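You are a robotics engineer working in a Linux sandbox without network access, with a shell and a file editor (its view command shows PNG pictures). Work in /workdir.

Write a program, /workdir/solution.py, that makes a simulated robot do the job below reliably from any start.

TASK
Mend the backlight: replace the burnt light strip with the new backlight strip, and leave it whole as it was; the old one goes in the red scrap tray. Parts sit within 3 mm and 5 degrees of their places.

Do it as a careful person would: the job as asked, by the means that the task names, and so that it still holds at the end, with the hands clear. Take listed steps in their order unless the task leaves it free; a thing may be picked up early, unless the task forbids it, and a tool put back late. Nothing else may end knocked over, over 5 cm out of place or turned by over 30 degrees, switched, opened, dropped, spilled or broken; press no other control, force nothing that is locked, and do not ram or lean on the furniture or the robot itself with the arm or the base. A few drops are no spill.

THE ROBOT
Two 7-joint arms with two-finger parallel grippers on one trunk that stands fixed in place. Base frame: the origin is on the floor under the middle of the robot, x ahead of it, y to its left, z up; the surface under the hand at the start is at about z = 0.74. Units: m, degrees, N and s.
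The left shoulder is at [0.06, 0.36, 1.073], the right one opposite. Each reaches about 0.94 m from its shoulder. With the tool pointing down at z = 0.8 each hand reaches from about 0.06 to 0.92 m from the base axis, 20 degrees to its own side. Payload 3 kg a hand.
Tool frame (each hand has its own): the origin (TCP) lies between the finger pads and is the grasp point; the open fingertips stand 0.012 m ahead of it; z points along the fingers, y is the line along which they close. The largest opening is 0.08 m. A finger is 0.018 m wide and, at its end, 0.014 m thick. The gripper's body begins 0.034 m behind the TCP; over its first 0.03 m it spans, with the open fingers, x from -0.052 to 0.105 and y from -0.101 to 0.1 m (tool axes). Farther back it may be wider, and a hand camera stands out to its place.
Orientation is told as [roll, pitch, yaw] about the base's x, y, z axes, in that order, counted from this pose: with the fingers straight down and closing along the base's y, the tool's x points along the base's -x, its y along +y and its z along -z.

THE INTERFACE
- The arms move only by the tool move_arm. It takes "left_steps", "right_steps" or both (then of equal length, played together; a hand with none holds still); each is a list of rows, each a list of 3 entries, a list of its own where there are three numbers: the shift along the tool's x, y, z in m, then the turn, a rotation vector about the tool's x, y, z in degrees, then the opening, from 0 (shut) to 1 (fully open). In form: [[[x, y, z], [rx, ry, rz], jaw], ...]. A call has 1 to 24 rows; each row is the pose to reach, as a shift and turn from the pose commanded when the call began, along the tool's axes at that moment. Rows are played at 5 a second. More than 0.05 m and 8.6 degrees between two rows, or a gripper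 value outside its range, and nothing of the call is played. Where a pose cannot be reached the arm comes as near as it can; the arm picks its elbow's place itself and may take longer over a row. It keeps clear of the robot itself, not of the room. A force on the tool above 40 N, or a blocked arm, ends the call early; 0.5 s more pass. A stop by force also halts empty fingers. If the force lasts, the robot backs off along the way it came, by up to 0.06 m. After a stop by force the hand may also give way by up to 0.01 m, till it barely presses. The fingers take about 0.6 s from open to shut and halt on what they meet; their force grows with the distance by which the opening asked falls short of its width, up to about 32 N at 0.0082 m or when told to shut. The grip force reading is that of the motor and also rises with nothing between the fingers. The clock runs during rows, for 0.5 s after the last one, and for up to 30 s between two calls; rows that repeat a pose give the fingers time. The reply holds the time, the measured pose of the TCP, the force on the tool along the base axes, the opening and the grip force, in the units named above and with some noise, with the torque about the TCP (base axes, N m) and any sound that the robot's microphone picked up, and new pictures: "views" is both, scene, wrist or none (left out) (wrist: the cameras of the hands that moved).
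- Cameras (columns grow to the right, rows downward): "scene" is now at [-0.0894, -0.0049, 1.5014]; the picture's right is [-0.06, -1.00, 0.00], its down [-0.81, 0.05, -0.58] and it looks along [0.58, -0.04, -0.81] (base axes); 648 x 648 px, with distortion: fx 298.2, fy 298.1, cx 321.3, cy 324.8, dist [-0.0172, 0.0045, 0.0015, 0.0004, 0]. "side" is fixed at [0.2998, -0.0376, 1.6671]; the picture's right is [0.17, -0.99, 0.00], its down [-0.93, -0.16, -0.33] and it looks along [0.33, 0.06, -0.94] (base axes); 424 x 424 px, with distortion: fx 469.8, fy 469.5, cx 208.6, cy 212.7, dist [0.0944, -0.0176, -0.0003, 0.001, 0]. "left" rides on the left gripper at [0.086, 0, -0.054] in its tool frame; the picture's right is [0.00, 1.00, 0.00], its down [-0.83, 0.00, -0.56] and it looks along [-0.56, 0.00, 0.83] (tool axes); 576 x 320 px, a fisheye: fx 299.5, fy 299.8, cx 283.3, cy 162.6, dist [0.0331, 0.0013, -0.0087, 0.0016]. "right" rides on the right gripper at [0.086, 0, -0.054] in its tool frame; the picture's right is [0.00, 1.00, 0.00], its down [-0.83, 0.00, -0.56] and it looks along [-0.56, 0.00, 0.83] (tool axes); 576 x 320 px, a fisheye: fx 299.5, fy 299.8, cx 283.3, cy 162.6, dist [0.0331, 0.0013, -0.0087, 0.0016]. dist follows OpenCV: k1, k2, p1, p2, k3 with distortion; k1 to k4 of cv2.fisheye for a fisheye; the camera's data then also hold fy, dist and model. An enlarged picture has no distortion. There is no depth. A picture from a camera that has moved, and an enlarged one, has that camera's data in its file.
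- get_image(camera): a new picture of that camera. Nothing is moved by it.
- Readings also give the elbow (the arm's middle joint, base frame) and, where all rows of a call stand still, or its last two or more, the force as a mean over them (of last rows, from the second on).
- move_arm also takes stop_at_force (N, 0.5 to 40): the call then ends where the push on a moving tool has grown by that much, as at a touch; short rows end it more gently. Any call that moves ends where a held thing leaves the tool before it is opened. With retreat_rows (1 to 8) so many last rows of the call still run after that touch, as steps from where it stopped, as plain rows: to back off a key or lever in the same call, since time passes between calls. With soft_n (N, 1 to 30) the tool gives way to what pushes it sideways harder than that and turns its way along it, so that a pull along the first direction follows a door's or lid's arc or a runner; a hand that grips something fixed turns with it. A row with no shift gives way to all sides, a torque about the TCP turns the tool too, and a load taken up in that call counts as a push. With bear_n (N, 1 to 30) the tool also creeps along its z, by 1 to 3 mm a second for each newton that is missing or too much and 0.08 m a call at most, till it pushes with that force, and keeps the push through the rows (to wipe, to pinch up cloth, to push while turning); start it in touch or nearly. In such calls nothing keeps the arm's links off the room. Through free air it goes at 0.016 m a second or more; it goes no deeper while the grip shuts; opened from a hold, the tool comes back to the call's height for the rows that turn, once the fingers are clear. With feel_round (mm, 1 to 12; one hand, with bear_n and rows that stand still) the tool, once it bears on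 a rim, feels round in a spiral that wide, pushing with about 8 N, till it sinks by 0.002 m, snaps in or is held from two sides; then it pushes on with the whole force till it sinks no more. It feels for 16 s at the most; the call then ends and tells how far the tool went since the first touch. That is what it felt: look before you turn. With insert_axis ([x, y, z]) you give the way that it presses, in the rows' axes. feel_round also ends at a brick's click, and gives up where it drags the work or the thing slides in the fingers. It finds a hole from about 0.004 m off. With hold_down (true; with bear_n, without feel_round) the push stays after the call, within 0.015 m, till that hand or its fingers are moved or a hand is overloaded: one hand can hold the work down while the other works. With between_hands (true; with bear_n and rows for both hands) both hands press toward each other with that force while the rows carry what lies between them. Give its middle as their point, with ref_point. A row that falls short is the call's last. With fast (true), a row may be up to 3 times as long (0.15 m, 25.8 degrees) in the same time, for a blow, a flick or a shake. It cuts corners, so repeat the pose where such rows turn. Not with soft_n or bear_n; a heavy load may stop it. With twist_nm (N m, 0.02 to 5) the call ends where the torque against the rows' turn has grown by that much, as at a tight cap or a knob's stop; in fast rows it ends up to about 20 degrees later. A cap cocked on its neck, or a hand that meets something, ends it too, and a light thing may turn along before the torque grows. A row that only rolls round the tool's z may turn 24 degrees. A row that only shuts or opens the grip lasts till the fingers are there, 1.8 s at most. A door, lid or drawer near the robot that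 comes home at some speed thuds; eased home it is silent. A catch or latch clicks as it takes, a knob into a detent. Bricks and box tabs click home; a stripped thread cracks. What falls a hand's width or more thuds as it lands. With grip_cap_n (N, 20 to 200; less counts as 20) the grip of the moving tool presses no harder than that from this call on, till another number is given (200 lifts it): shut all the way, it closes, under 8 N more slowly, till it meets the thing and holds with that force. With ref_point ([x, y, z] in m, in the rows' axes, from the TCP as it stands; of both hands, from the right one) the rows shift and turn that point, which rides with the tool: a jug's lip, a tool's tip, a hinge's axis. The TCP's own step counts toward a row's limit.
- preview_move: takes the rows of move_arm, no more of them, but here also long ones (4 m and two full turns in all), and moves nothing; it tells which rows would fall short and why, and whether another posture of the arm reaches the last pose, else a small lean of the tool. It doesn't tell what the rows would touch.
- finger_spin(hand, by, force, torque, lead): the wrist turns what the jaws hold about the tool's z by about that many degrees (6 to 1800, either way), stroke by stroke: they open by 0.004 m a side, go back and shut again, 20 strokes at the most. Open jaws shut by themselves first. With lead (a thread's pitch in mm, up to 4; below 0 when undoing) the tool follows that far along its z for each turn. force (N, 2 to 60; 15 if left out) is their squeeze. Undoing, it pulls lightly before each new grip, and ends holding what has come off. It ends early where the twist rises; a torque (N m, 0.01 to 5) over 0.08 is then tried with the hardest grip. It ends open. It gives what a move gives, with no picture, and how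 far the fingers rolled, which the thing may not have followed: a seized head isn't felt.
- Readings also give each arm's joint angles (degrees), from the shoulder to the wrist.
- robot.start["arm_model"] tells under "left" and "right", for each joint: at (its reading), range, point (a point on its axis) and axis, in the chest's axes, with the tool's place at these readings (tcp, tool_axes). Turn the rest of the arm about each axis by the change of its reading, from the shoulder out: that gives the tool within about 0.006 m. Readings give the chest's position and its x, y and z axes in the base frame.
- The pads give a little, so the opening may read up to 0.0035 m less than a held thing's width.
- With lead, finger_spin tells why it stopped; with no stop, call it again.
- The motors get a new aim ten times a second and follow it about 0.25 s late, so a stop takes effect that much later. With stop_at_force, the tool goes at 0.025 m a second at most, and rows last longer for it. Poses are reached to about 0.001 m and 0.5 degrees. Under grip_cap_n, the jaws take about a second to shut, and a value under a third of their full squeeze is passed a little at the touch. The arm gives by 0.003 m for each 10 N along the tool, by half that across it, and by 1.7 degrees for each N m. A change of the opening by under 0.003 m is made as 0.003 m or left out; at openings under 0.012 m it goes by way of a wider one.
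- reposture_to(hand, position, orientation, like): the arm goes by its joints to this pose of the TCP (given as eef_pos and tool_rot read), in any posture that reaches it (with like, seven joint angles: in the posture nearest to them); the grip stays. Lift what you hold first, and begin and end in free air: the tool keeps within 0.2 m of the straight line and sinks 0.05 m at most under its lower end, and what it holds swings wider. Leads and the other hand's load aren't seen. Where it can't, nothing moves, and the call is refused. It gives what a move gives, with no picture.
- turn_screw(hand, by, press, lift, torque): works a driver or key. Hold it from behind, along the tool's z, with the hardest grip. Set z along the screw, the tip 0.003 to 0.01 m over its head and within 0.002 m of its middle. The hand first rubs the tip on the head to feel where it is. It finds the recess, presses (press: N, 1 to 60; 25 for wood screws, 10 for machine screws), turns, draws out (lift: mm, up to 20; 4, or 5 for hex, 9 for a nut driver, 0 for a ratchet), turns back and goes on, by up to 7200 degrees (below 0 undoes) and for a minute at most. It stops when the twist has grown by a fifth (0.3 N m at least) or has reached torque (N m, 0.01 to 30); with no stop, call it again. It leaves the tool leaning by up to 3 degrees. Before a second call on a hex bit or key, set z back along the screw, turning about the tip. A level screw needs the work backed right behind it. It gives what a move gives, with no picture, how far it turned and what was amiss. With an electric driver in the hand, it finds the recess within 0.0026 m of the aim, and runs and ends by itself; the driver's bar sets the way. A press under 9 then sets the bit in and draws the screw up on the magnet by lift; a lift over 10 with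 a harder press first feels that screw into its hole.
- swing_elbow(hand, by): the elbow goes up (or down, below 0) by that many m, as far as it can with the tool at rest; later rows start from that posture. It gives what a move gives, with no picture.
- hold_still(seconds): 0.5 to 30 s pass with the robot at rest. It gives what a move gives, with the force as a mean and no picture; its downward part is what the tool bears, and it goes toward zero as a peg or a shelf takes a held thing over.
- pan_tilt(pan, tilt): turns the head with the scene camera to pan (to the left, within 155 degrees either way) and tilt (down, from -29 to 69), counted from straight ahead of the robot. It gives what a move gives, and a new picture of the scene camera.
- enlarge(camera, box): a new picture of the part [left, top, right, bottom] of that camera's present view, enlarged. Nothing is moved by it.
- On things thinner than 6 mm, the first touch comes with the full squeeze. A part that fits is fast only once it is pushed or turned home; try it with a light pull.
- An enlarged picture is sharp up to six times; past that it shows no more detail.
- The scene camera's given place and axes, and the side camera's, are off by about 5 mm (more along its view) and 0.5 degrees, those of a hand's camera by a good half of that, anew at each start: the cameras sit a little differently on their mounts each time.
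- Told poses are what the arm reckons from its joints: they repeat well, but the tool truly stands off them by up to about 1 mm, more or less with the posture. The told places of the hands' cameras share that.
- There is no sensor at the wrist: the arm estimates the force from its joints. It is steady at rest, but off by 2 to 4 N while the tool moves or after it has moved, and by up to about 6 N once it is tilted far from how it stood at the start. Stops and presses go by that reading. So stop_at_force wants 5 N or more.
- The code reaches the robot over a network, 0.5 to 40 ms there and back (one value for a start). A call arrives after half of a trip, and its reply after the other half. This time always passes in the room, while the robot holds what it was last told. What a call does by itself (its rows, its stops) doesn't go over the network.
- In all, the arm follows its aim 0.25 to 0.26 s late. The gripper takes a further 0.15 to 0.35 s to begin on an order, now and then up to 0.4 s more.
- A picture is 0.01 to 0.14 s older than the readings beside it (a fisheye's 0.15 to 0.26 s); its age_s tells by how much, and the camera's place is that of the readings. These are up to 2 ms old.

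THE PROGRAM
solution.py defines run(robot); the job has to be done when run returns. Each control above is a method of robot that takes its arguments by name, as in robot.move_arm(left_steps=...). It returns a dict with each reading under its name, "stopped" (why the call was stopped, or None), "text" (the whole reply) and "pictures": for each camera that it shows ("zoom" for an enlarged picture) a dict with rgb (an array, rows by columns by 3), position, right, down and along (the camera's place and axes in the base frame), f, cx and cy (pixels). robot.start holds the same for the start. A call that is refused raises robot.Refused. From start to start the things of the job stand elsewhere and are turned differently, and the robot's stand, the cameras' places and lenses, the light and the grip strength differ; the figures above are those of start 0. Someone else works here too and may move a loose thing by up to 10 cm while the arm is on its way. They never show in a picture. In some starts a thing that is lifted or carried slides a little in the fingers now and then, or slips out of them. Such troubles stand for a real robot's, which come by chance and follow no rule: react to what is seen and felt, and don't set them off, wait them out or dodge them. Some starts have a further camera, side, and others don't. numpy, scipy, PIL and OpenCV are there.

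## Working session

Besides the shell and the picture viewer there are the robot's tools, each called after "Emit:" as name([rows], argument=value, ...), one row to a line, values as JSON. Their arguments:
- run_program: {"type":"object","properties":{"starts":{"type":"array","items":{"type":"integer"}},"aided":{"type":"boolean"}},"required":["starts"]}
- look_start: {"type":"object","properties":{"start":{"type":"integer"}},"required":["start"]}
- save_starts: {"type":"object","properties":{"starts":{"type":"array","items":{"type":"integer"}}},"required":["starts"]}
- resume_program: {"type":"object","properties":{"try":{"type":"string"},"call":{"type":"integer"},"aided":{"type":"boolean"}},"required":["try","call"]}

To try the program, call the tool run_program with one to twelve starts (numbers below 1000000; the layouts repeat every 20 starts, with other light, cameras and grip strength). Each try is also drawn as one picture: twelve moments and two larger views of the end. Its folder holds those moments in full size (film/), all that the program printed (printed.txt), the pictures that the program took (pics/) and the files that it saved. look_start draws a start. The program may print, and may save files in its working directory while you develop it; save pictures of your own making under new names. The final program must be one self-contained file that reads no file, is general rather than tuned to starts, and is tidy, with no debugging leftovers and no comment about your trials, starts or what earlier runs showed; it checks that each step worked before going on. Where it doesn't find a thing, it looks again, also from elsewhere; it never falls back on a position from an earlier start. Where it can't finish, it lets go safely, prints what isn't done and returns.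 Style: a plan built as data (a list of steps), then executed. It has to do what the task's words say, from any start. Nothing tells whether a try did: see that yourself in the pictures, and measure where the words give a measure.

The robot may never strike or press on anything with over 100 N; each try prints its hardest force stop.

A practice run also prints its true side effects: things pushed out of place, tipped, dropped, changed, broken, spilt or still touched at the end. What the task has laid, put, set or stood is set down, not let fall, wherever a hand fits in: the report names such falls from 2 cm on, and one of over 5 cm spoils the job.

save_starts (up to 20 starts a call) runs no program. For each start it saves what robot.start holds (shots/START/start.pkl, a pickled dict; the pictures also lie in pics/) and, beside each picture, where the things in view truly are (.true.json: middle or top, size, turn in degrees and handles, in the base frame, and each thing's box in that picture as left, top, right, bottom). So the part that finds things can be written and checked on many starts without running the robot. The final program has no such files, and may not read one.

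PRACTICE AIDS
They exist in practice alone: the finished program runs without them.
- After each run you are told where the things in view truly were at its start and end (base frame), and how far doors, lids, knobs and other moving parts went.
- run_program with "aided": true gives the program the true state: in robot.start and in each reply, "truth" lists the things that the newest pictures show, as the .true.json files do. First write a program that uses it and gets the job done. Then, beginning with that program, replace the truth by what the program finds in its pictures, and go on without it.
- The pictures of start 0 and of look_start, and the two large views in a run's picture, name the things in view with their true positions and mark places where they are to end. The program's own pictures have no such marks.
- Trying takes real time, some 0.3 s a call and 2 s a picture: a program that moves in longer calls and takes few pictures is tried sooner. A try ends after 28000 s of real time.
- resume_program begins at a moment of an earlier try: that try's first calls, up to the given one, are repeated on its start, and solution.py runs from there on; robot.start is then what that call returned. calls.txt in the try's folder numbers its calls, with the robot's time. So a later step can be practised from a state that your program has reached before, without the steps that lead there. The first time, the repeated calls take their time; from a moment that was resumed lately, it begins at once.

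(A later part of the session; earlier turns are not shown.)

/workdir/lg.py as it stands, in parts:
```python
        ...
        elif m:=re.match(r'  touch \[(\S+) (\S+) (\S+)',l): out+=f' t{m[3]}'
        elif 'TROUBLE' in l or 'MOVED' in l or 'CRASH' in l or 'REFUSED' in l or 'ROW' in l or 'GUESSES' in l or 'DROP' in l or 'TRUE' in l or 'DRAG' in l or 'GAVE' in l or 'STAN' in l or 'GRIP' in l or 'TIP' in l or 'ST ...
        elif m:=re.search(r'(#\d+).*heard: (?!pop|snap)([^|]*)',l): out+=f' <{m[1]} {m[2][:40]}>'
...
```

Emit:
run_program(starts=[0,1,2,5,7,9,11,13,16,18], aided=true)

```text
start 0: the program ran to its end; ended at 2183 s after 978 calls; force stops 1, the hardest at 40 N; side effects: none; picture: runs/038_start0/film.png
truly, at the start (base frame, m): new backlight strip middle [0.617, 0.085, 0.763], turned 0.0 degrees; framed diffuser middle [0.647, -0.14, 0.782], turned -90.0 degrees; long rim bar middle [0.556, -0.14, 0.786], turned -90.0 degrees; long rim bar middle [0.738, -0.14, 0.786], turned -90.0 degrees; short rim bar middle [0.647, 0.012, 0.786], turned -90.0 degrees; short rim bar middle [0.647, -0.291, 0.786], turned -90.0 degrees; backlight scrap top [0.617, 0.195, 0.752], turned -90.0 degrees; red scrap tray middle [0.617, 0.195, 0.759], turned -90.0 degrees; repair board middle [0.617, -0.17, 0.749], turned -90.0 degrees; backlight pan middle [0.647, -0.14, 0.768], turned -90.0 degrees; yellow cloth middle [0.82, 0.434, 0.76], its own corners [[0.727, 0.504, 0.741], [0.762, 0.402, 0.741], [0.882, 0.339, 0.741], [0.813, 0.52, 0.758]], 22% lying open
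truly, at the end (base frame, m): backlight strip middle [0.593, -0.141, 0.762], turned -90.0 degrees; backlight strip middle [0.703, -0.141, 0.762], turned -90.0 degrees; new backlight strip middle [0.617, 0.085, 0.763], turned 0.0 degrees; framed diffuser middle [0.685, -0.479, 0.755], turned -90.0 degrees; blue support pin middle [0.593, -0.063, 0.767], turned -90.0 degrees; blue support pin middle [0.592, -0.167, 0.767], turned -90.0 degrees; blue support pin middle [0.465, 0.02, 0.756], turned -90.0 degrees; blue support pin middle [0.548, -0.369, 0.756], turned -90.0 degrees; blue support pin middle [0.703, -0.063, 0.767], turned -90.0 degrees; blue support pin middle [0.702, -0.167, 0.767], turned -90.0 degrees; long rim bar middle [0.503, -0.281, 0.754], turned -90.0 degrees; long rim bar middle [0.465, -0.17, 0.754], turned -90.0 degrees; short rim bar middle [0.503, -0.05, 0.754], turned -180.0 degrees; short rim bar middle [0.541, -0.53, 0.754], turned 0.0 degrees; burnt light strip middle [0.64, -0.065, 0.78], turned -72.0 degrees; backlight scrap top [0.617, 0.195, 0.752], turned -90.0 degrees

start 1: the program ran to its end; ended at 1256 s after 903 calls; force stops 2, the hardest at 40 N; side effects: none; picture: runs/038_start1/film.png
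truly, at the start (base frame, m): new backlight strip middle [0.567, 0.135, 0.763], turned 0.0 degrees; framed diffuser middle [0.597, -0.09, 0.782], turned -90.0 degrees; long rim bar middle [0.506, -0.09, 0.786], turned -90.0 degrees; long rim bar middle [0.688, -0.09, 0.786], turned -90.0 degrees; short rim bar middle [0.597, 0.061, 0.786], turned -90.0 degrees; short rim bar middle [0.597, -0.241, 0.786], turned -90.0 degrees; backlight scrap top [0.602, 0.211, 0.752], turned 88.0 degrees; red scrap tray middle [0.602, 0.211, 0.759], turned 88.0 degrees; repair board middle [0.567, -0.12, 0.749], turned -90.0 degrees; backlight pan middle [0.597, -0.09, 0.768], turned -90.0 degrees; yellow cloth middle [0.77, 0.484, 0.76], its own corners [[0.677, 0.553, 0.741], [0.712, 0.452, 0.741], [0.833, 0.389, 0.741], [0.763, 0.57, 0.758]], 22% lying open; leaflet middle [0.893, -0.078, 0.873], turned -95.0 degrees
truly, at the end (base frame, m): new backlight strip middle [0.598, -0.09, 0.762], turned -90.0 degrees; framed diffuser middle [0.597, -0.09, 0.782], turned -90.0 degrees; long rim bar middle [0.506, -0.089, 0.786], turned -90.0 degrees; long rim bar middle [0.689, -0.09, 0.786], turned -90.0 degrees; short rim bar middle [0.598, 0.062, 0.786], turned -90.0 degrees; short rim bar middle [0.597, -0.241, 0.786], turned -90.0 degrees; burnt light strip middle [0.602, 0.21, 0.757], turned -1.0 degrees; backlight scrap top [0.602, 0.211, 0.752], turned 88.0 degrees; red scrap tray middle [0.602, 0.211, 0.759], turned 88.0 degrees; white lead plug middle [0.696, -0.643, 0.752], turned 0.0 degrees; repair board middle [0.567, -0.12, 0.749], turned -90.0 degrees; grey lead plug middle [0.683, -0.703, 0.752], turned -2.0 degrees; backlight pan middle [0.597, -0.09, 0.768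], turned -90.0 degrees; yellow cloth middle [0.77, 0.484, 0.76], its own corners [[0.677, 0.553, 0.741], [0.712, 0.452, 0.741], [0.833, 0.389, 0.741], [0.763, 0.57, 0.758]], 22% lying open; lead board middle [0.79, -0.698, 0.744], turned -90.0 degrees; grey lead middle [0.79, -0.703, 0.751]

start 2: the program ran to its end; ended at 2308 s after 977 calls; force stops 1, the hardest at 40 N; side effects: none; picture: runs/038_start2/film.png
truly, at the start (base frame, m): new backlight strip middle [0.467, 0.185, 0.763], turned 0.0 degrees; framed diffuser middle [0.497, -0.04, 0.782], turned -90.0 degrees; long rim bar middle [0.406, -0.04, 0.786], turned -90.0 degrees; long rim bar middle [0.588, -0.04, 0.786], turned -90.0 degrees; short rim bar middle [0.497, 0.111, 0.786], turned -90.0 degrees; short rim bar middle [0.497, -0.191, 0.786], turned -90.0 degrees; backlight scrap top [0.467, 0.295, 0.752], turned -90.0 degrees; leaflet middle [0.756, -0.128, 0.873], turned -88.0 degrees; red scrap tray middle [0.467, 0.295, 0.759], turned -90.0 degrees; backlight pan middle [0.497, -0.04, 0.768], turned -90.0 degrees; repair board middle [0.467, -0.07, 0.749], turned -90.0 degrees; yellow cloth middle [0.67, 0.534, 0.76], its own corners [[0.577, 0.603, 0.741], [0.612, 0.502, 0.741], [0.733, 0.439, 0.741], [0.663, 0.62, 0.758]], 22% lying open
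truly, at the end (base frame, m): backlight strip middle [0.442, -0.042, 0.762], turned -90.0 degrees; backlight strip middle [0.552, -0.042, 0.762], turned -90.0 degrees; new backlight strip middle [0.443, 0.187, 0.763], turned -1.0 degrees; framed diffuser middle [0.538, -0.381, 0.755], turned -90.0 degrees; blue support pin middle [0.442, 0.036, 0.767], turned -90.0 degrees; blue support pin middle [0.441, -0.068, 0.767], turned -90.0 degrees; blue support pin middle [0.315, 0.119, 0.756], turned -90.0 degrees; blue support pin middle [0.399, -0.27, 0.756], turned -90.0 degrees; blue support pin middle [0.552, 0.036, 0.767], turned -90.0 degrees; blue support pin middle [0.551, -0.068, 0.767], turned -90.0 degrees; long rim bar middle [0.353, -0.18, 0.754], turned -90.0 degrees; long rim bar middle [0.315, -0.07, 0.754], turned -90.0 degrees; short rim bar middle [0.353, 0.05, 0.754], turned 180.0 degrees; short rim bar middle [0.392, -0.43, 0.754], turned 0.0 degrees; burnt light strip middle [0.485, 0.095, 0.78], turned -78.0 degrees; backlight scrap top [0.467, 0.295, 0.752], turned -90.0 degrees

start 5: the program ran to its end; ended at 1161 s after 807 calls; force stops 3, the hardest at 43 N; side effects: none; picture: runs/038_start5/film.png
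truly, at the start (base frame, m): new backlight strip middle [0.517, 0.085, 0.763], turned 0.0 degrees; framed diffuser middle [0.547, -0.14, 0.782], turned -90.0 degrees; long rim bar middle [0.456, -0.14, 0.786], turned -90.0 degrees; long rim bar middle [0.638, -0.14, 0.786], turned -90.0 degrees; short rim bar middle [0.547, 0.011, 0.786], turned -90.0 degrees; short rim bar middle [0.547, -0.291, 0.786], turned -90.0 degrees; backlight scrap top [0.517, 0.195, 0.752], turned -90.0 degrees; repair board middle [0.517, -0.17, 0.749], turned -90.0 degrees; red scrap tray middle [0.517, 0.195, 0.759], turned -90.0 degrees; backlight pan middle [0.547, -0.14, 0.768], turned -90.0 degrees; leaflet middle [0.811, -0.156, 0.873], turned -90.0 degrees
truly, at the end (base frame, m): new backlight strip middle [0.55, -0.14, 0.762], turned -90.0 degrees; framed diffuser middle [0.549, -0.141, 0.782], turned -90.0 degrees; long rim bar middle [0.458, -0.14, 0.786], turned -90.0 degrees; long rim bar middle [0.641, -0.141, 0.786], turned -90.0 degrees; short rim bar middle [0.55, 0.011, 0.786], turned -90.0 degrees; short rim bar middle [0.549, -0.292, 0.786], turned -90.0 degrees; burnt light strip middle [0.519, 0.191, 0.757], turned 0.0 degrees; backlight scrap top [0.517, 0.195, 0.752], turned -90.0 degrees; red scrap tray middle [0.517, 0.195, 0.759], turned -90.0 degrees; white lead plug middle [0.646, -0.693, 0.752], turned 0.0 degrees; repair board middle [0.518, -0.17, 0.749], turned -90.0 degrees; grey lead plug middle [0.634, -0.753, 0.752], turned -2.0 degrees; yellow cloth middle [0.72, 0.434, 0.76], its own corners [[0.627, 0.504, 0.741], [0.662, 0.402, 0.741], [0.782, 0.339, 0.741], [0.713, 0.52, 0.758]], 22% lying open; backlight pan middle [0.55, -0.14, 0.768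], turned -90.0 degrees; blue lead plug middle [0.604, -0.808, 0.752], turned -4.0 degrees; lead board middle [0.74, -0.748, 0.744], turned -90.0 degrees

start 7: the program ran to its end; ended at 1094 s after 794 calls; force stops 1, the hardest at 40 N; side effects: none; picture: runs/038_start7/film.png
truly, at the start (base frame, m): new backlight strip middle [0.517, 0.135, 0.763], turned 0.0 degrees; framed diffuser middle [0.547, -0.09, 0.782], turned -90.0 degrees; long rim bar middle [0.456, -0.09, 0.786], turned -90.0 degrees; long rim bar middle [0.638, -0.09, 0.786], turned -90.0 degrees; short rim bar middle [0.547, 0.061, 0.786], turned -90.0 degrees; short rim bar middle [0.547, -0.241, 0.786], turned -90.0 degrees; backlight scrap top [0.517, 0.245, 0.752], turned -90.0 degrees; red scrap tray middle [0.517, 0.245, 0.759], turned -90.0 degrees; backlight pan middle [0.547, -0.09, 0.768], turned -90.0 degrees; repair board middle [0.517, -0.12, 0.749], turned -90.0 degrees; leaflet middle [0.839, -0.03, 0.873], turned -95.0 degrees; yellow cloth middle [0.72, 0.484, 0.76], its own corners [[0.627, 0.554, 0.741], [0.662, 0.452, 0.741], [0.782, 0.389, 0.741], [0.713, 0.57, 0.758]], 22% lying open
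truly, at the end (base frame, m): new backlight strip middle [0.549, -0.091, 0.762], turned -91.0 degrees; framed diffuser middle [0.549, -0.091, 0.782], turned -91.0 degrees; long rim bar middle [0.458, -0.089, 0.786], turned -91.0 degrees; long rim bar middle [0.64, -0.093, 0.786], turned -91.0 degrees; short rim bar middle [0.552, 0.06, 0.786], turned -91.0 degrees; short rim bar middle [0.546, -0.242, 0.786], turned -91.0 degrees; burnt light strip middle [0.51, 0.244, 0.757], turned 0.0 degrees; backlight scrap top [0.517, 0.246, 0.752], turned -90.0 degrees; red scrap tray middle [0.517, 0.246, 0.759], turned -90.0 degrees; white lead plug middle [0.646, -0.643, 0.752], turned 0.0 degrees; repair board middle [0.517, -0.12, 0.749], turned -90.0 degrees; grey lead plug middle [0.634, -0.703, 0.752], turned -2.0 degrees; yellow cloth middle [0.72, 0.484, 0.76], its own corners [[0.627, 0.554, 0.741], [0.662, 0.452, 0.741], [0.782, 0.389, 0.741], [0.713, 0.57, 0.758]], 22% lying open; backlight pan middle [0.549, -0.091, 0.768], turned -91.0 degrees; blue lead plug middle [0.604, -0.758, 0.752], turned -4.0 degrees; lead board middle [0.74, -0.698, 0.744], turned -90.0 degrees

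start 9: the program ran to its end; ended at 1110 s after 757 calls; force stops 1, the hardest at 40 N; side effects: none; picture: runs/038_start9/film.png
truly, at the start (base frame, m): new backlight strip middle [0.517, 0.135, 0.763], turned 0.0 degrees; framed diffuser middle [0.547, -0.09, 0.782], turned -90.0 degrees; long rim bar middle [0.456, -0.09, 0.786], turned -90.0 degrees; long rim bar middle [0.638, -0.09, 0.786], turned -90.0 degrees; short rim bar middle [0.547, 0.061, 0.786], turned -90.0 degrees; short rim bar middle [0.547, -0.241, 0.786], turned -90.0 degrees; backlight scrap top [0.517, 0.245, 0.752], turned -90.0 degrees; backlight pan middle [0.547, -0.09, 0.768], turned -90.0 degrees; repair board middle [0.517, -0.12, 0.749], turned -90.0 degrees; red scrap tray middle [0.517, 0.245, 0.759], turned -90.0 degrees; leaflet middle [0.842, -0.119, 0.873], turned -88.0 degrees; yellow cloth middle [0.72, 0.484, 0.76], its own corners [[0.627, 0.554, 0.741], [0.662, 0.452, 0.741], [0.782, 0.389, 0.741], [0.713, 0.57, 0.758]], 22% lying open
truly, at the end (base frame, m): new backlight strip middle [0.549, -0.091, 0.762], turned -90.0 degrees; framed diffuser middle [0.549, -0.092, 0.782], turned -90.0 degrees; long rim bar middle [0.457, -0.092, 0.786], turned -90.0 degrees; long rim bar middle [0.64, -0.092, 0.786], turned -90.0 degrees; short rim bar middle [0.548, 0.06, 0.786], turned -90.0 degrees; short rim bar middle [0.549, -0.243, 0.786], turned -90.0 degrees; burnt light strip middle [0.518, 0.242, 0.757], turned 0.0 degrees; backlight scrap top [0.517, 0.243, 0.752], turned -89.0 degrees; red scrap tray middle [0.517, 0.243, 0.759], turned -89.0 degrees; white lead plug middle [0.646, -0.643, 0.752], turned 0.0 degrees; repair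 board middle [0.517, -0.12, 0.749], turned -90.0 degrees; grey lead plug middle [0.634, -0.703, 0.752], turned -2.0 degrees; yellow cloth middle [0.72, 0.484, 0.76], its own corners [[0.627, 0.554, 0.741], [0.662, 0.452, 0.741], [0.782, 0.389, 0.741], [0.713, 0.57, 0.758]], 22% lying open; backlight pan middle [0.549, -0.092, 0.768], turned -90.0 degrees; blue lead plug middle [0.604, -0.758, 0.752], turned -4.0 degrees; lead board middle [0.74, -0.698, 0.744], turned -90.0 degrees

start 11: the program ran to its end; ended at 700 s after 402 calls; force stops 10, the hardest at 48 N; side effects: none; picture: runs/038_start11/film.png
truly, at the start (base frame, m): new backlight strip middle [0.617, 0.135, 0.763], turned 0.0 degrees; framed diffuser middle [0.647, -0.09, 0.782], turned -90.0 degrees; long rim bar middle [0.556, -0.09, 0.786], turned -90.0 degrees; long rim bar middle [0.738, -0.09, 0.786], turned -90.0 degrees; short rim bar middle [0.647, 0.061, 0.786], turned -90.0 degrees; short rim bar middle [0.647, -0.241, 0.786], turned -90.0 degrees; backlight scrap top [0.617, 0.245, 0.752], turned -90.0 degrees; repair board middle [0.617, -0.12, 0.749], turned -90.0 degrees; red scrap tray middle [0.617, 0.245, 0.759], turned -90.0 degrees; backlight pan middle [0.647, -0.09, 0.768], turned -90.0 degrees
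truly, at the end (base frame, m): new backlight strip middle [0.617, 0.135, 0.763], turned 0.0 degrees; framed diffuser middle [0.649, -0.089, 0.782], turned -90.0 degrees; long rim bar middle [0.536, -0.143, 0.754], turned -90.0 degrees; long rim bar middle [0.74, -0.089, 0.786], turned -90.0 degrees; short rim bar middle [0.504, -0.001, 0.754], turned 0.0 degrees; short rim bar middle [0.542, -0.48, 0.754], turned 0.0 degrees; backlight scrap top [0.617, 0.245, 0.752], turned -90.0 degrees; red scrap tray middle [0.617, 0.245, 0.759], turned -90.0 degrees; white lead plug middle [0.746, -0.643, 0.752], turned 0.0 degrees; repair board middle [0.617, -0.12, 0.749], turned -90.0 degrees; grey lead plug middle [0.733, -0.703, 0.752], turned -2.0 degrees; backlight pan middle [0.648, -0.089, 0.768], turned -90.0 degrees; yellow cloth middle [0.82, 0.484, 0.76], its own corners [[0.727, 0.553, 0.741], [0.762, 0.452, 0.741], [0.883, 0.389, 0.741], [0.813, 0.57, 0.758]], 22% lying open; white lead middle [0.84, -0.643, 0.751]; blue lead plug middle [0.703, -0.758, 0.752], turned -4.0 degrees; lead board middle [0.84, -0.698, 0.744], turned -90.0 degrees

start 13: the program ran to its end; ended at 1182 s after 863 calls; force stops 0; side effects: none; picture: runs/038_start13/film.png
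truly, at the start (base frame, m): new backlight strip middle [0.517, 0.085, 0.763], turned 0.0 degrees; framed diffuser middle [0.547, -0.14, 0.782], turned -90.0 degrees; long rim bar middle [0.456, -0.14, 0.786], turned -90.0 degrees; long rim bar middle [0.638, -0.14, 0.786], turned -90.0 degrees; short rim bar middle [0.547, 0.011, 0.786], turned -90.0 degrees; short rim bar middle [0.547, -0.291, 0.786], turned -90.0 degrees; backlight scrap top [0.517, 0.195, 0.752], turned -90.0 degrees; red scrap tray middle [0.517, 0.195, 0.759], turned -90.0 degrees; repair board middle [0.517, -0.17, 0.749], turned -90.0 degrees; backlight pan middle [0.547, -0.14, 0.768], turned -90.0 degrees; yellow cloth middle [0.72, 0.434, 0.76], its own corners [[0.627, 0.503, 0.741], [0.662, 0.402, 0.741], [0.783, 0.339, 0.741], [0.713, 0.52, 0.758]], 22% lying open; leaflet middle [0.827, -0.112, 0.873], turned -81.0 degrees
truly, at the end (base frame, m): new backlight strip middle [0.55, -0.14, 0.762], turned -90.0 degrees; framed diffuser middle [0.55, -0.14, 0.782], turned -90.0 degrees; long rim bar middle [0.459, -0.141, 0.786], turned -90.0 degrees; long rim bar middle [0.642, -0.14, 0.786], turned -90.0 degrees; short rim bar middle [0.55, 0.011, 0.786], turned -90.0 degrees; short rim bar middle [0.551, -0.292, 0.786], turned -90.0 degrees; burnt light strip middle [0.519, 0.192, 0.757], turned 0.0 degrees; backlight scrap top [0.517, 0.195, 0.752], turned -90.0 degrees; red scrap tray middle [0.517, 0.195, 0.759], turned -90.0 degrees; white lead plug middle [0.646, -0.693, 0.752], turned 0.0 degrees; repair board middle [0.517, -0.17, 0.749], turned -90.0 degrees; grey lead plug middle [0.633, -0.753, 0.752], turned -2.0 degrees; yellow cloth middle [0.72, 0.434, 0.76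], its own corners [[0.627, 0.503, 0.741], [0.662, 0.402, 0.741], [0.783, 0.339, 0.741], [0.713, 0.52, 0.758]], 22% lying open; white lead middle [0.74, -0.693, 0.751]; backlight pan middle [0.551, -0.141, 0.768], turned -90.0 degrees; lead board middle [0.74, -0.748, 0.744], turned -90.0 degrees

start 16: the program ran to its end; ended at 1306 s after 984 calls; force stops 0; side effects: none; picture: runs/038_start16/film.png
truly, at the start (base frame, m): new backlight strip middle [0.567, 0.085, 0.763], turned 0.0 degrees; framed diffuser middle [0.597, -0.14, 0.782], turned -90.0 degrees; long rim bar middle [0.506, -0.14, 0.786], turned -90.0 degrees; long rim bar middle [0.688, -0.14, 0.786], turned -90.0 degrees; short rim bar middle [0.597, 0.011, 0.786], turned -90.0 degrees; short rim bar middle [0.597, -0.291, 0.786], turned -90.0 degrees; backlight scrap top [0.567, 0.195, 0.752], turned -90.0 degrees; repair board middle [0.567, -0.17, 0.749], turned -90.0 degrees; red scrap tray middle [0.567, 0.195, 0.759], turned -90.0 degrees; backlight pan middle [0.597, -0.14, 0.768], turned -90.0 degrees; leaflet middle [0.859, -0.193, 0.873], turned -94.0 degrees; yellow cloth middle [0.77, 0.434, 0.76], its own corners [[0.677, 0.503, 0.741], [0.712, 0.402, 0.741], [0.833, 0.339, 0.741], [0.763, 0.52, 0.758]], 22% lying open
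truly, at the end (base frame, m): new backlight strip middle [0.598, -0.141, 0.762], turned -90.0 degrees; framed diffuser middle [0.598, -0.141, 0.782], turned -90.0 degrees; long rim bar middle [0.507, -0.141, 0.786], turned -90.0 degrees; long rim bar middle [0.689, -0.141, 0.786], turned -90.0 degrees; short rim bar middle [0.598, 0.01, 0.786], turned -90.0 degrees; short rim bar middle [0.598, -0.293, 0.786], turned -90.0 degrees; burnt light strip middle [0.559, 0.193, 0.757], turned 0.0 degrees; backlight scrap top [0.567, 0.195, 0.752], turned -90.0 degrees; red scrap tray middle [0.567, 0.195, 0.759], turned -90.0 degrees; white lead plug middle [0.696, -0.693, 0.752], turned 0.0 degrees; repair board middle [0.567, -0.17, 0.749], turned -90.0 degrees; grey lead plug middle [0.683, -0.753, 0.752], turned -2.0 degrees; yellow cloth middle [0.77, 0.434, 0.76], its own corners [[0.677, 0.503, 0.741], [0.712, 0.402, 0.741], [0.833, 0.339, 0.741], [0.763, 0.52, 0.758]], 22% lying open; white lead middle [0.79, -0.693, 0.751]; backlight pan middle [0.598, -0.141, 0.768], turned -90.0 degrees; blue lead plug middle [0.653, -0.808, 0.752], turned -4.0 degrees

start 18: the program ran to its end; ended at 1381 s after 1043 calls; force stops 2, the hardest at 42 N; side effects: none; picture: runs/038_start18/film.png
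truly, at the start (base frame, m): new backlight strip middle [0.517, 0.085, 0.763], turned 0.0 degrees; framed diffuser middle [0.547, -0.14, 0.782], turned -90.0 degrees; long rim bar middle [0.456, -0.14, 0.786], turned -90.0 degrees; long rim bar middle [0.638, -0.14, 0.786], turned -90.0 degrees; short rim bar middle [0.547, 0.011, 0.786], turned -90.0 degrees; short rim bar middle [0.547, -0.291, 0.786], turned -90.0 degrees; backlight scrap top [0.517, 0.195, 0.752], turned -90.0 degrees; red scrap tray middle [0.517, 0.195, 0.759], turned -90.0 degrees; repair board middle [0.517, -0.17, 0.749], turned -90.0 degrees; leaflet middle [0.833, -0.107, 0.873], turned -80.0 degrees; backlight pan middle [0.547, -0.14, 0.768], turned -90.0 degrees; white lead plug middle [0.646, -0.693, 0.752], turned 0.0 degrees; yellow cloth middle [0.72, 0.434, 0.76], its own corners [[0.627, 0.504, 0.741], [0.662, 0.402, 0.741], [0.782, 0.339, 0.741], [0.713, 0.52, 0.758]], 22% lying open
truly, at the end (base frame, m): new backlight strip middle [0.549, -0.14, 0.762], turned -90.0 degrees; framed diffuser middle [0.55, -0.14, 0.782], turned -90.0 degrees; long rim bar middle [0.458, -0.14, 0.786], turned -90.0 degrees; long rim bar middle [0.641, -0.14, 0.786], turned -90.0 degrees; short rim bar middle [0.55, 0.011, 0.786], turned -90.0 degrees; short rim bar middle [0.549, -0.291, 0.786], turned -90.0 degrees; burnt light strip middle [0.518, 0.19, 0.757], turned 0.0 degrees; backlight scrap top [0.517, 0.194, 0.752], turned -90.0 degrees; red scrap tray middle [0.517, 0.194, 0.759], turned -90.0 degrees; white lead plug middle [0.646, -0.693, 0.752], turned 0.0 degrees; repair board middle [0.517, -0.17, 0.749], turned -90.0 degrees; grey lead plug middle [0.634, -0.753, 0.752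], turned -2.0 degrees; yellow cloth middle [0.72, 0.434, 0.76], its own corners [[0.627, 0.504, 0.741], [0.662, 0.402, 0.741], [0.782, 0.339, 0.741], [0.713, 0.52, 0.758]], 22% lying open; backlight pan middle [0.549, -0.14, 0.768], turned -90.0 degrees; white lead middle [0.74, -0.693, 0.751]; blue lead plug middle [0.604, -0.808, 0.752], turned -4.0 degrees
```

```bash
cd /workdir; sed -i "s/or 'STOOD' in l/or 'STOOD' in l or 'ROLL' in l/" lg.py; python lg.py 38 0 2 11 | cut -c1-2600
```

```text
##### runs/038_start0
 | surve  | calib r | calib l | find_  | -rrb | -lrb <DROP across 0.97 [-144,90,49] 0 #121 > <G [([-145,92,0],-1)> <TRUE [-143,92,-2] h 12 179.0 tilt 0 > <GR 0.0 -0.00 low -1.9 > | -nrb <#180 40Nl> <DROP down 0.89 [-144,-140,44] 0 #192 > <G [([-145,-141,0],0)> <TRUE [-144,-140,0] h 12 -90.0 tilt 0 > <GR 0.0 -0.00 low -1.0 > | -frb <DROP down 0.98 [-182,-30,44] 0 #270 > <G [([-182,-30,0],-1)> <TRUE [-181,-31,0] h 12 -90.0 tilt 0 > <GR 0.0 0.00 low -1.5 > | -d | find_  <ROW 0 > | -lsp | -rsp | scrap bs <DROP across 0.27 [-8,140,49] 39 #422 > <TRUE [-8,80,2] h 57 -70.0 tilt 11 > <is not to be seen. #457 > <TRUE [-8,80,2] h 57 -70.0 tilt 11 > <is not to be seen. #490 > <STOCK>  <G [([-104,-230,6],0)])> <TRUE [-98,-229,-2] h 16 -90.0 tilt 0 > <TRUE [-8,80,2] h 57 -70.0 tilt 11 > <is not to be seen. #554 > <TRUE [-8,80,2] h 57 -70.0 tilt 11 > <is not to be seen. #587 > <TRUE [-8,80,2] h 57 -70.0 tilt 11 > <is not to be seen. #620 > <TRUE [-8,80,2] h 57 -70.0 tilt 11 > <is not to be seen. #653 > <STOCK>  <G [([-102,-230,6],0)])> <TRUE [-98,-229,-2] h 16 -90.0 tilt 0 > <TRUE [-8,80,2] h 57 -70.0 tilt 11 > <is not to be seen. #717 > <TRUE [-8,80,2] h 57 -70.0 tilt 11 > <is not to be seen. #750 > <TRUE [-8,80,2] h 57 -70.0 tilt 11 > <is not to be seen. #783 > <GAVE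 UP scrap the > | give_  | +ns <GR -45.0 -0.00 low -7.2 > <has to be laid straight first. #799 > <DROP up 0.76 [-30,226,74] 90 #803 > <G [([-28,239,43],-97)> <TRUE [-30,225,8] h 10 0.0 tilt 0 > <is not where it was. #814 > <STOCK>  <G [([-28,240,43],84)> <TRUE [-30,225,8] h 10 0.0 tilt 0 > <GR 30.0 -0.00 low -0.4 > <is not between fingers. #860 > <G [([-28,240,43],-97)> <TRUE [-30,225,8] h 10 0.0 tilt 0 > <is not where it was. #871 > <G [([-27,240,43],-97)> <TRUE [-30,225,8] h 10 0.0 tilt 0 > <is not where it was. #882 > <G [([-22,240,42],83)> <TRUE [-30,225,8] h 10 0.0 tilt 0 > <is not where it was. #893 > <STOCK>  <G [([-27,240,42],-97)> <TRUE [-30,225,8] h 10 0.0 tilt 0 > <is not where it was. #935 > <G [([-28,228,42],89)> <TRUE [-30,225,8] h 10 0.0 tilt 0 > <GR -30.0 0.00 low -30.4 > <is not between fingers. #953 > <G [([-25,227,42],89)> <TRUE [-30,225,8] h 10 0.0 tilt 0 > <GR -15.0 0.00 low -30.6 > <is not between fingers. #971 > <GAVE UP put in the > | give_  <Not done: put in ; put in ; put in ; put in diffuser; put in ; put in  #977> END 2183.3
##### runs/038_start11
 | surve  | calib r | calib l | find_  | -rrb <#80 left the tool> <row 6 (right hand): held thing left tool #80> <G [([-23,-204,0],-69)> <TRUE [-24,-204,-1] h 12 -69.0 tilt 0 > <GR -0.0 -0.00 low -2.0 > <DROP down 0.28 [-105,-390,44] 0 #105 > <G [([-105,-391,-1],0)> <TRUE [-104,-390,-1] h 12 0.0 tilt 0 > <GR 0.0 0.00 low -1.0 > | -lrb <DROP across 0.75 [-132,95,49] 7 #171 > <G [([-145,85,0],7)> <TRUE [-145,85,0] h 12 8.0 tilt 180 > <GR 0.0 0.00 low -0.6 > | -nrb <#233 40Nl> <DROP across 0.37 [-124,-87,59] 0 #242 > <G [([-111,-52,-1],0)> <TRUE [-111,-53,-1] h 12 -90.0 tilt 0 > <GR 45.0 0.00 low 39.5 > <#255 40Nr> <row 1 (right hand): force on tool passed its limit at 40 N  #255> <G [([-111,-54,0],0)>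 <TRUE [-111,-53,-1] h 12 -90.0 tilt 0 > <GR -0.0 0.00 low 39.3 > <#270 40Nr> <row 1 (right hand): force on tool passed its limit at 40 N  #270> <STOCK>  <G [([-111,-53,-1],0)> <TRUE [-111,-53,-1] h 12 -90.0 tilt 0 > <GR 0.0 0.00 low 39.4 > <#295 40Nr> <row 1 (right hand): force on tool passed its limit at 40 N  #295> <G [([-111,-54,-1],0)> <TRUE [-111,-53,-1] h 12 -90.0 tilt 0 > <GR -0.0 0.00 low 39.3 > <#310 40Nr> <row 1 (right hand): force on tool passed its limit at 40 N  #310> <G [([-111,-53,-1],0)> <TRUE [-111,-53,-1] h 12 -90.0 tilt 0 > <GR 0.0 -0.00 low 39.9 > <#325 40Nr> <row 1 (right hand): force on tool passed its limit at 40 N  #325> <G [([-111,-53,-1],0)> <TRUE [-111,-53,-1] h 12 -90.0 tilt 0 > <GR 0.0 0.00 low 39.9 > <#340 40Nr> <row 1 (right hand): force on tool passed its limit at 48 N  #340> <STOCK>  <G [([-111,-53,-1],0)> <TRUE [-111,-53,-1] h 12 -90.0 tilt 0 > <GR 0.0 0.00 low 39.9 > <#365 40Nr> <row 1 (right hand): force on tool passed its limit at 40 N  #365> <G [([-111,-53,-1],0)> <TRUE [-111,-53,-1] h 12 -90.0 tilt 0 > <GR 0.0 -0.00 low 39.9 > <#380 40Nr> <row 1 (right hand): force on tool passed its limit at 40 N  #380> <G [([-111,-53,-1],0)> <TRUE [-111,-53,-1] h 12 -90.0 tilt 0 > <GR 0.0 -0.00 low 39.9 > <#395 40Nr> <row 1 (right hand): force on tool passed its limit at 40 N  #395> <GAVE UP take off the > | give_  <Not done: take off ; take off ; take off diffuser; find ; take off ; t #401> END 700.0 
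##### runs/038_start2
 | surve  | calib r | calib l | find_  | -rrb | -lrb | -nrb | -frb | -d <DROP diffuser across 0.93 [40,-340,78] 0 #230 > <G diffuser [([37,-318,1],0)> <TRUE diffuser [38,-319,0] h 14 -90.0 tilt 0 > <GR 0.0 0.00 low -4.4 > <#255 40Nr> | find_  <ROW 0 > | -lsp | -rsp | scrap bs <DROP across 0.39 [-11,182,49] 51 #356 > <TRUE [-8,133,26] h 10 -67.0 tilt 0 > <is not to be seen. #389 > <TRUE [-8,133,26] h 10 -67.0 tilt 0 > <is not to be seen. #420 > <STOCK>  <G [([-100,-230,6],0)])> <TRUE [-98,-230,-1] h 16 -90.0 tilt 0 > <TRUE [-8,133,26] h 10 -67.0 tilt 0 > <is not to be seen. #482 > <TRUE [-8,133,26] h 10 -67.0 tilt 0 > <is not to be seen. #513 > <TRUE [-8,133,26] h 10 -67.0 tilt 0 > <is not to be seen. #544 > <TRUE [-8,133,26] h 10 -67.0 tilt 0 > <is not to be seen. #575 > <STOCK>  <G [([-100,-230,6],0)])> <TRUE [-98,-230,-1] h 16 -90.0 tilt 0 > <TRUE [-8,133,26] h 10 -67.0 tilt 0 > <is not to be seen. #637 > <TRUE [-8,133,26] h 10 -67.0 tilt 0 > <is not to be seen. #668 > <TRUE [-8,133,26] h 10 -67.0 tilt 0 > <is not to be seen. #699 > <GAVE UP scrap the > | give_  | +ns <GR 15.0 -0.00 low 43.7 > <is not between fingers. #714 > <G [([-25,229,48],88)> <TRUE [-54,227,9] h 10 -1.0 tilt 0 > <is not where it was. #734 > <G [([-25,230,48],88)> <TRUE [-54,227,9] h 10 -1.0 tilt 0 > <GR 15.0 -0.00 low -5.5 > <is not between fingers. #758 > <STOCK>  <G [([-25,230,48],88)> <TRUE [-54,227,9] h 10 -1.0 tilt 0 > <is not where it was. #810 > <G [([-25,230,48],88)> <TRUE [-54,227,9] h 10 -1.0 tilt 0 > <is not where it was. #830 > <G [([-25,230,48],88)> <TRUE [-54,227,9] h 10 -1.0 tilt 0 > <GR 15.0 -0.00 low -1.5 > <is not between fingers. #854 > <G [([-25,230,47],88)> <TRUE [-54,227,9] h 10 -1.0 tilt 0 > <is not where it was. #875 > <STOCK>  <G [([-25,230,47],88)> <TRUE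 [-54,227,9] h 10 -1.0 tilt 0 > <GR 15.0 0.00 low -1.2 > <is not between fingers. #930 > <G [([-27,230,48],88)> <TRUE [-54,227,9] h 10 -1.0 tilt 0 > <is not where it was. #951 > <G [([-25,230,48],88)> <TRUE [-54,227,9] h 10 -1.0 tilt 0 > <is not where it was. #971 > <GAVE UP put in the > | give_  <Not done: put in ; put in ; put in ; put in diffuser; put in ; put in  #976> END 2308.5
```

```bash
cd /workdir && sed -n '/DROP burnt/,$p' runs/038_start0/log.txt | head -32 | cut -c1-150; echo; sed -n '/DROP burnt/,$p' runs/038_start2/log.txt | head -32 | cut -c1-150; cat dev/sv.py | head -30
```

```text
  DROP burnt strip across 0.27 [-8, 140, 49] 39 #422
  TROUBLE dropped. #422
  spot tray #431 p19 s=0.85 [2.0 2.0 0.0 | 0.00 0.00 0.00] T(3,-1,-2 yaw 0 tilt 0)
  spot strip #434 p20 s=0.18 [26.3 6.9 0.0 | 0.00 0.00 49.50] T(-38,63,8 yaw 1 tilt 0)
  spot strip #434 p21 s=0.25 [35.6 84.6 0.0 | 0.00 0.00 51.00] T(4,-3,-7 yaw -0 tilt 0)
  spot strip #434 p22 s=0.25 [30.5 78.4 0.0 | 0.00 0.00 51.00] T(4,5,-22 yaw -0 tilt 0)
  spot strip #434 p23 s=0.42 [81.7 -121.2 0.0 | 0.00 0.00 -42.00] T(-76,-99,-38 yaw 3 tilt 0)
  part #434 f95 [6.8 3.8 -0.0 | 0.23 0.00 -0.98] s=0.30/148 T(-4,-67,-38 yaw -18 tilt 11) w=0.0
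  part #434 f96 [-0.1 -1.4 -0.2 | 0.35 -0.00 1.90] s=0.35/150 T(-2,-48,-34 yaw -18 tilt 11) w=0.0
  part #434 f97 [-8.0 8.6 0.1 | -0.59 -0.00 -2.50] s=0.33/148 T(9,-41,-35 yaw -11 tilt 11) w=0.0
  part #434 f98 [-7.9 5.1 0.1 | 0.44 -0.00 -4.40] s=0.36/148 T(6,-29,-33 yaw -6 tilt 11) w=0.0
  part #434 f99 [-3.4 1.5 0.0 | -0.28 0.00 -2.39] s=0.33/148 T(0,-17,-31 yaw -5 tilt 11) w=0.0
  spot strip #437 p24 s=0.29 [-144.5 38.2 0.0 | 0.00 0.00 -40.50] T(90,-79,7 yaw 1 tilt 0)
  spot strip #437 p25 s=0.24 [-131.9 -31.6 0.0 | 0.00 0.00 -39.00] T(36,-33,-8 yaw -0 tilt 0)
  spot strip #437 p26 s=0.23 [-129.3 -28.5 0.0 | 0.00 0.00 -39.00] T(36,-37,-23 yaw -0 tilt 0)
  spot strip #437 p27 s=0.42 [102.3 -99.2 0.0 | 0.00 0.00 -42.00] T(-143,-48,-43 yaw 23 tilt 11)
  part #437 f100 [2.6 6.4 -0.0 | -0.61 -0.00 1.29] s=0.27/139 T(1,-66,-38 yaw -21 tilt 11) w=0.0
  part #437 f101 [3.5 -2.2 -0.0 | 0.42 -0.00 -0.40] s=0.26/145 T(-6,-50,-34 yaw -16 tilt 11) w=0.0
  part #437 f102 [-9.0 -1.1 0.0 | -0.51 -0.00 -4.18] s=0.32/152 T(5,-33,-33 yaw -9 tilt 11) w=0.0
  part #437 f103 [-2.8 3.2 -0.1 | -0.61 0.00 -3.13] s=0.32/152 T(1,-30,-33 yaw -8 tilt 11) w=0.0
  part #437 f104 [-6.6 0.5 -0.2 | 1.90 0.00 -4.14] s=0.38/152 T(2,-15,-30 yaw -4 tilt 11) w=0.0
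  spot strip #440 p28 s=0.24 [34.9 20.5 0.0 | 0.00 0.00 51.00] T(-36,-73,8 yaw -0 tilt 0)
  spot strip #440 p29 s=0.34 [25.9 25.3 0.0 | 0.00 0.00 51.00] T(-26,-71,-7 yaw -0 tilt 0)
  spot strip #440 p30 s=0.29 [101.9 -109.2 0.0 | 0.00 0.00 60.00] T(-170,-15,-22 yaw -9 tilt 0)
  spot strip #440 p31 s=0.31 [100.6 -110.8 0.0 | 0.00 0.00 60.00] T(-170,-13,-37 yaw -9 tilt 0)
  part #440 f105 [-8.6 4.9 -0.1 | 0.18 0.00 1.97] s=0.32/150 T(9,-58,-38 yaw -21 tilt 11) w=0.0
  part #440 f106 [3.7 1.3 0.0 | -0.05 -0.00 1.97] s=0.23/149 T(-4,-53,-34 yaw -18 tilt 11) w=0.0
  part #440 f107 [-0.1 -4.7 0.2 | -1.16 0.00 -1.48] s=0.36/150 T(-5,-35,-33 yaw -12 tilt 11) w=0.0
  part #440 f108 [-7.5 5.2 -0.0 | 0.24 -0.00 -4.03] s=0.34/146 T(6,-29,-33 yaw -7 tilt 11) w=0.0
  part #440 f109 [-3.2 2.7 -0.1 | 0.51 0.00 -0.86] s=0.33/148 T(0,-19,-31 yaw -7 tilt 11) w=0.0
  spot strip #443 p32 s=0.25 [-86.2 109.4 0.0 | 0.00 0.00 -39.00] T(90,-51,7 yaw -0 tilt 0)
  spot strip #443 p33 s=0.20 [103.7 -56.4 0.0 | 0.00 0.00 -39.00] T(-52,-43,-8 yaw -0 tilt 0)

  DROP burnt strip across 0.39 [-11, 182, 49] 51 #356
  TROUBLE dropped. #356
  spot tray #365 p11 s=0.78 [0.0 -0.0 0.0 | 0.00 0.00 0.00] 
  spot strip #368 p12 s=0.24 [-33.4 -6.6 0.0 | 0.00 0.00 -25.50] T(19,-18,26 yaw -2 tilt 0)
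  spot strip #368 p13 s=0.23 [-26.5 -8.7 0.0 | 0.00 0.00 -25.50] T(13,-22,11 yaw -2 tilt 0)
  spot strip #368 p14 s=0.24 [25.5 41.5 0.0 | 0.00 0.00 39.00] T(-3,-2,-21 yaw 0 tilt 0)
  spot strip #368 p15 s=0.26 [27.4 45.6 0.0 | 0.00 0.00 39.00] T(-1,-6,-36 yaw 0 tilt 0)
  part #368 f82 [2.8 4.6 0.2 | -0.09 0.00 -1.45] s=0.35/148 T(5,-53,-7 yaw -26 tilt 0) w=0.0
  part #368 f83 [-0.9 -6.0 0.1 | -1.13 0.00 -1.98] s=0.36/148 T(-2,-33,-13 yaw -23 tilt 0) w=0.0
  part #368 f84 [-3.9 3.1 -0.2 | -0.55 0.00 -4.57] s=0.39/138 T(6,-26,-13 yaw -18 tilt 0) w=0.0
  part #368 f85 [7.5 -3.3 -0.1 | 0.38 0.00 0.77] s=0.25/146 T(-7,-18,-15 yaw -20 tilt 0) w=0.0
  part #368 f86 [1.1 2.1 0.0 | -0.10 0.00 2.56] s=0.27/139 T(0,-7,-13 yaw -19 tilt 0) w=0.0
  spot strip #371 p16 s=0.24 [-26.6 -24.3 0.0 | 0.00 0.00 -27.00] T(1,-12,26 yaw -1 tilt 0)
  spot strip #371 p17 s=0.24 [-27.9 -22.8 0.0 | 0.00 0.00 -27.00] T(3,-12,11 yaw -1 tilt 0)
  spot strip #371 p18 s=0.23 [-32.5 -26.6 0.0 | 0.00 0.00 -27.00] T(3,-6,-4 yaw -1 tilt 0)
  spot strip #371 p19 s=0.21 [-32.0 -20.9 0.0 | 0.00 0.00 -27.00] T(7,-10,-19 yaw -1 tilt 0)
  part #371 f87 [-8.2 8.0 0.0 | 0.18 0.00 2.81] s=0.26/140 T(14,-47,-7 yaw -31 tilt 0) w=0.0
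  part #371 f88 [-7.0 -1.2 0.0 | 0.23 0.00 4.05] s=0.27/146 T(6,-32,-11 yaw -29 tilt 0) w=0.0
  part #371 f89 [-0.7 -0.2 0.0 | 0.31 -0.00 -0.79] s=0.31/150 T(2,-26,-14 yaw -21 tilt 0) w=0.0
  part #371 f90 [1.2 3.4 0.1 | -0.50 0.00 -0.18] s=0.28/152 T(2,-19,-15 yaw -19 tilt 0) w=0.0
  part #371 f91 [-0.2 2.3 0.1 | -0.62 0.00 -4.70] s=0.32/152 T(1,-7,-13 yaw -12 tilt 0) w=0.0
  spot strip #374 p20 s=0.24 [-4.5 -16.6 0.0 | 0.00 0.00 39.00] T(-29,-62,9 yaw 0 tilt 0)
  spot strip #374 p21 s=0.34 [-4.0 -11.0 0.0 | 0.00 0.00 39.00] T(-25,-66,-6 yaw 0 tilt 0)
  spot strip #374 p22 s=0.26 [-55.3 -27.1 0.0 | 0.00 0.00 39.00] T(-5,-16,-21 yaw 0 tilt 0)
  spot strip #374 p23 s=0.25 [-41.5 -31.3 0.0 | 0.00 0.00 39.00] T(-17,-24,-36 yaw 0 tilt 0)
  part #374 f92 [1.0 -0.2 -0.0 | -0.32 -0.00 -0.89] s=0.32/137 T(2,-49,-8 yaw -27 tilt 0) w=0.0
  part #374 f93 [4.2 0.6 -0.2 | 0.70 -0.00 0.44] s=0.30/137 T(-0,-41,-11 yaw -25 tilt 0) w=0.0
  part #374 f94 [3.9 -2.4 0.2 | -1.66 0.00 -3.78] s=0.38/140 T(-3,-28,-15 yaw -18 tilt 0) w=0.0
  part #374 f95 [4.9 7.9 -0.1 | -0.81 0.00 -3.09] s=0.29/139 T(2,-25,-15 yaw -16 tilt 0) w=0.0
  part #374 f96 [3.5 2.9 -0.0 | -1.58 -0.00 -2.31] s=0.25/137 T(-1,-10,-13 yaw -14 tilt 0) w=0.0
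  spot strip #377 p24 s=0.26 [58.5 58.1 0.0 | 0.00 0.00 -25.50] T(11,-10,26 yaw -2 tilt 0)
  spot strip #377 p25 s=0.26 [60.7 52.1 0.0 | 0.00 0.00 -25.50] T(5,-8,11 yaw -2 tilt 0)
"""sv.py run p1 p2 ... : logged spots with the found patch drawn"""
import sys; sys.path.insert(0,'/workdir/dev')
from fv import *
def spots(run):
    out=[]
    with open(rundir(run)+'/spots.pkl','rb') as f:
        while True:
            try: out.append(pickle.load(f))
            except EOFError: return out
def draw(v,shape,pose,im,scale,col=(255,0,255)):
    _,hx,hy,h=shape.patch
    pts=np.concatenate([np.linspace(a,b,12) for a,b in zip([(hx,hy,h),(-hx,hy,h),(-hx,-hy,h),(hx,-hy,h)],[(-hx,hy,h),(-hx,-hy,h),(hx,-hy,h),(hx,hy,h)])])*MM
    cv2.polylines(im,[((v.project(apply(pose,pts))+.5)*scale*16-8).astype(np.int32)],True,col,1,cv2.LINE_AA,4)
if __name__=='__main__':
    S=spots(sys.argv[1]); ims=[]; scale=1.2; cols=2
    for a in sys.argv[2:]:
        if '=' in a: exec(a); continue
        d=S[int(a)]; v=view_of(d); im=cv2.resize(v.rgb.astype(np.uint8),None,fx=scale,fy=scale,interpolation=cv2.INTER_CUBIC)
        draw(v,Shape(**d['shape']),d['result'],im,scale); cv2.putText(im,f"{a} {d['score']:.2f}",(5,18),0,.6,(255,255,0),1); ims.append(im)
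    sheet(ims,cols)
```

```bash
cd /workdir && python dev/sv.py 38:0 23 27 && cp v/a.png v/b.png && python dev/sv.py 38:2 14 18 && python -c "
import cv2,numpy as np
cv2.imwrite('/workdir/v/a.png',np.vstack([cv2.imread('/workdir/v/b.png'),cv2.imread('/workdir/v/a.png')]))"
```

```text
(no output)
```

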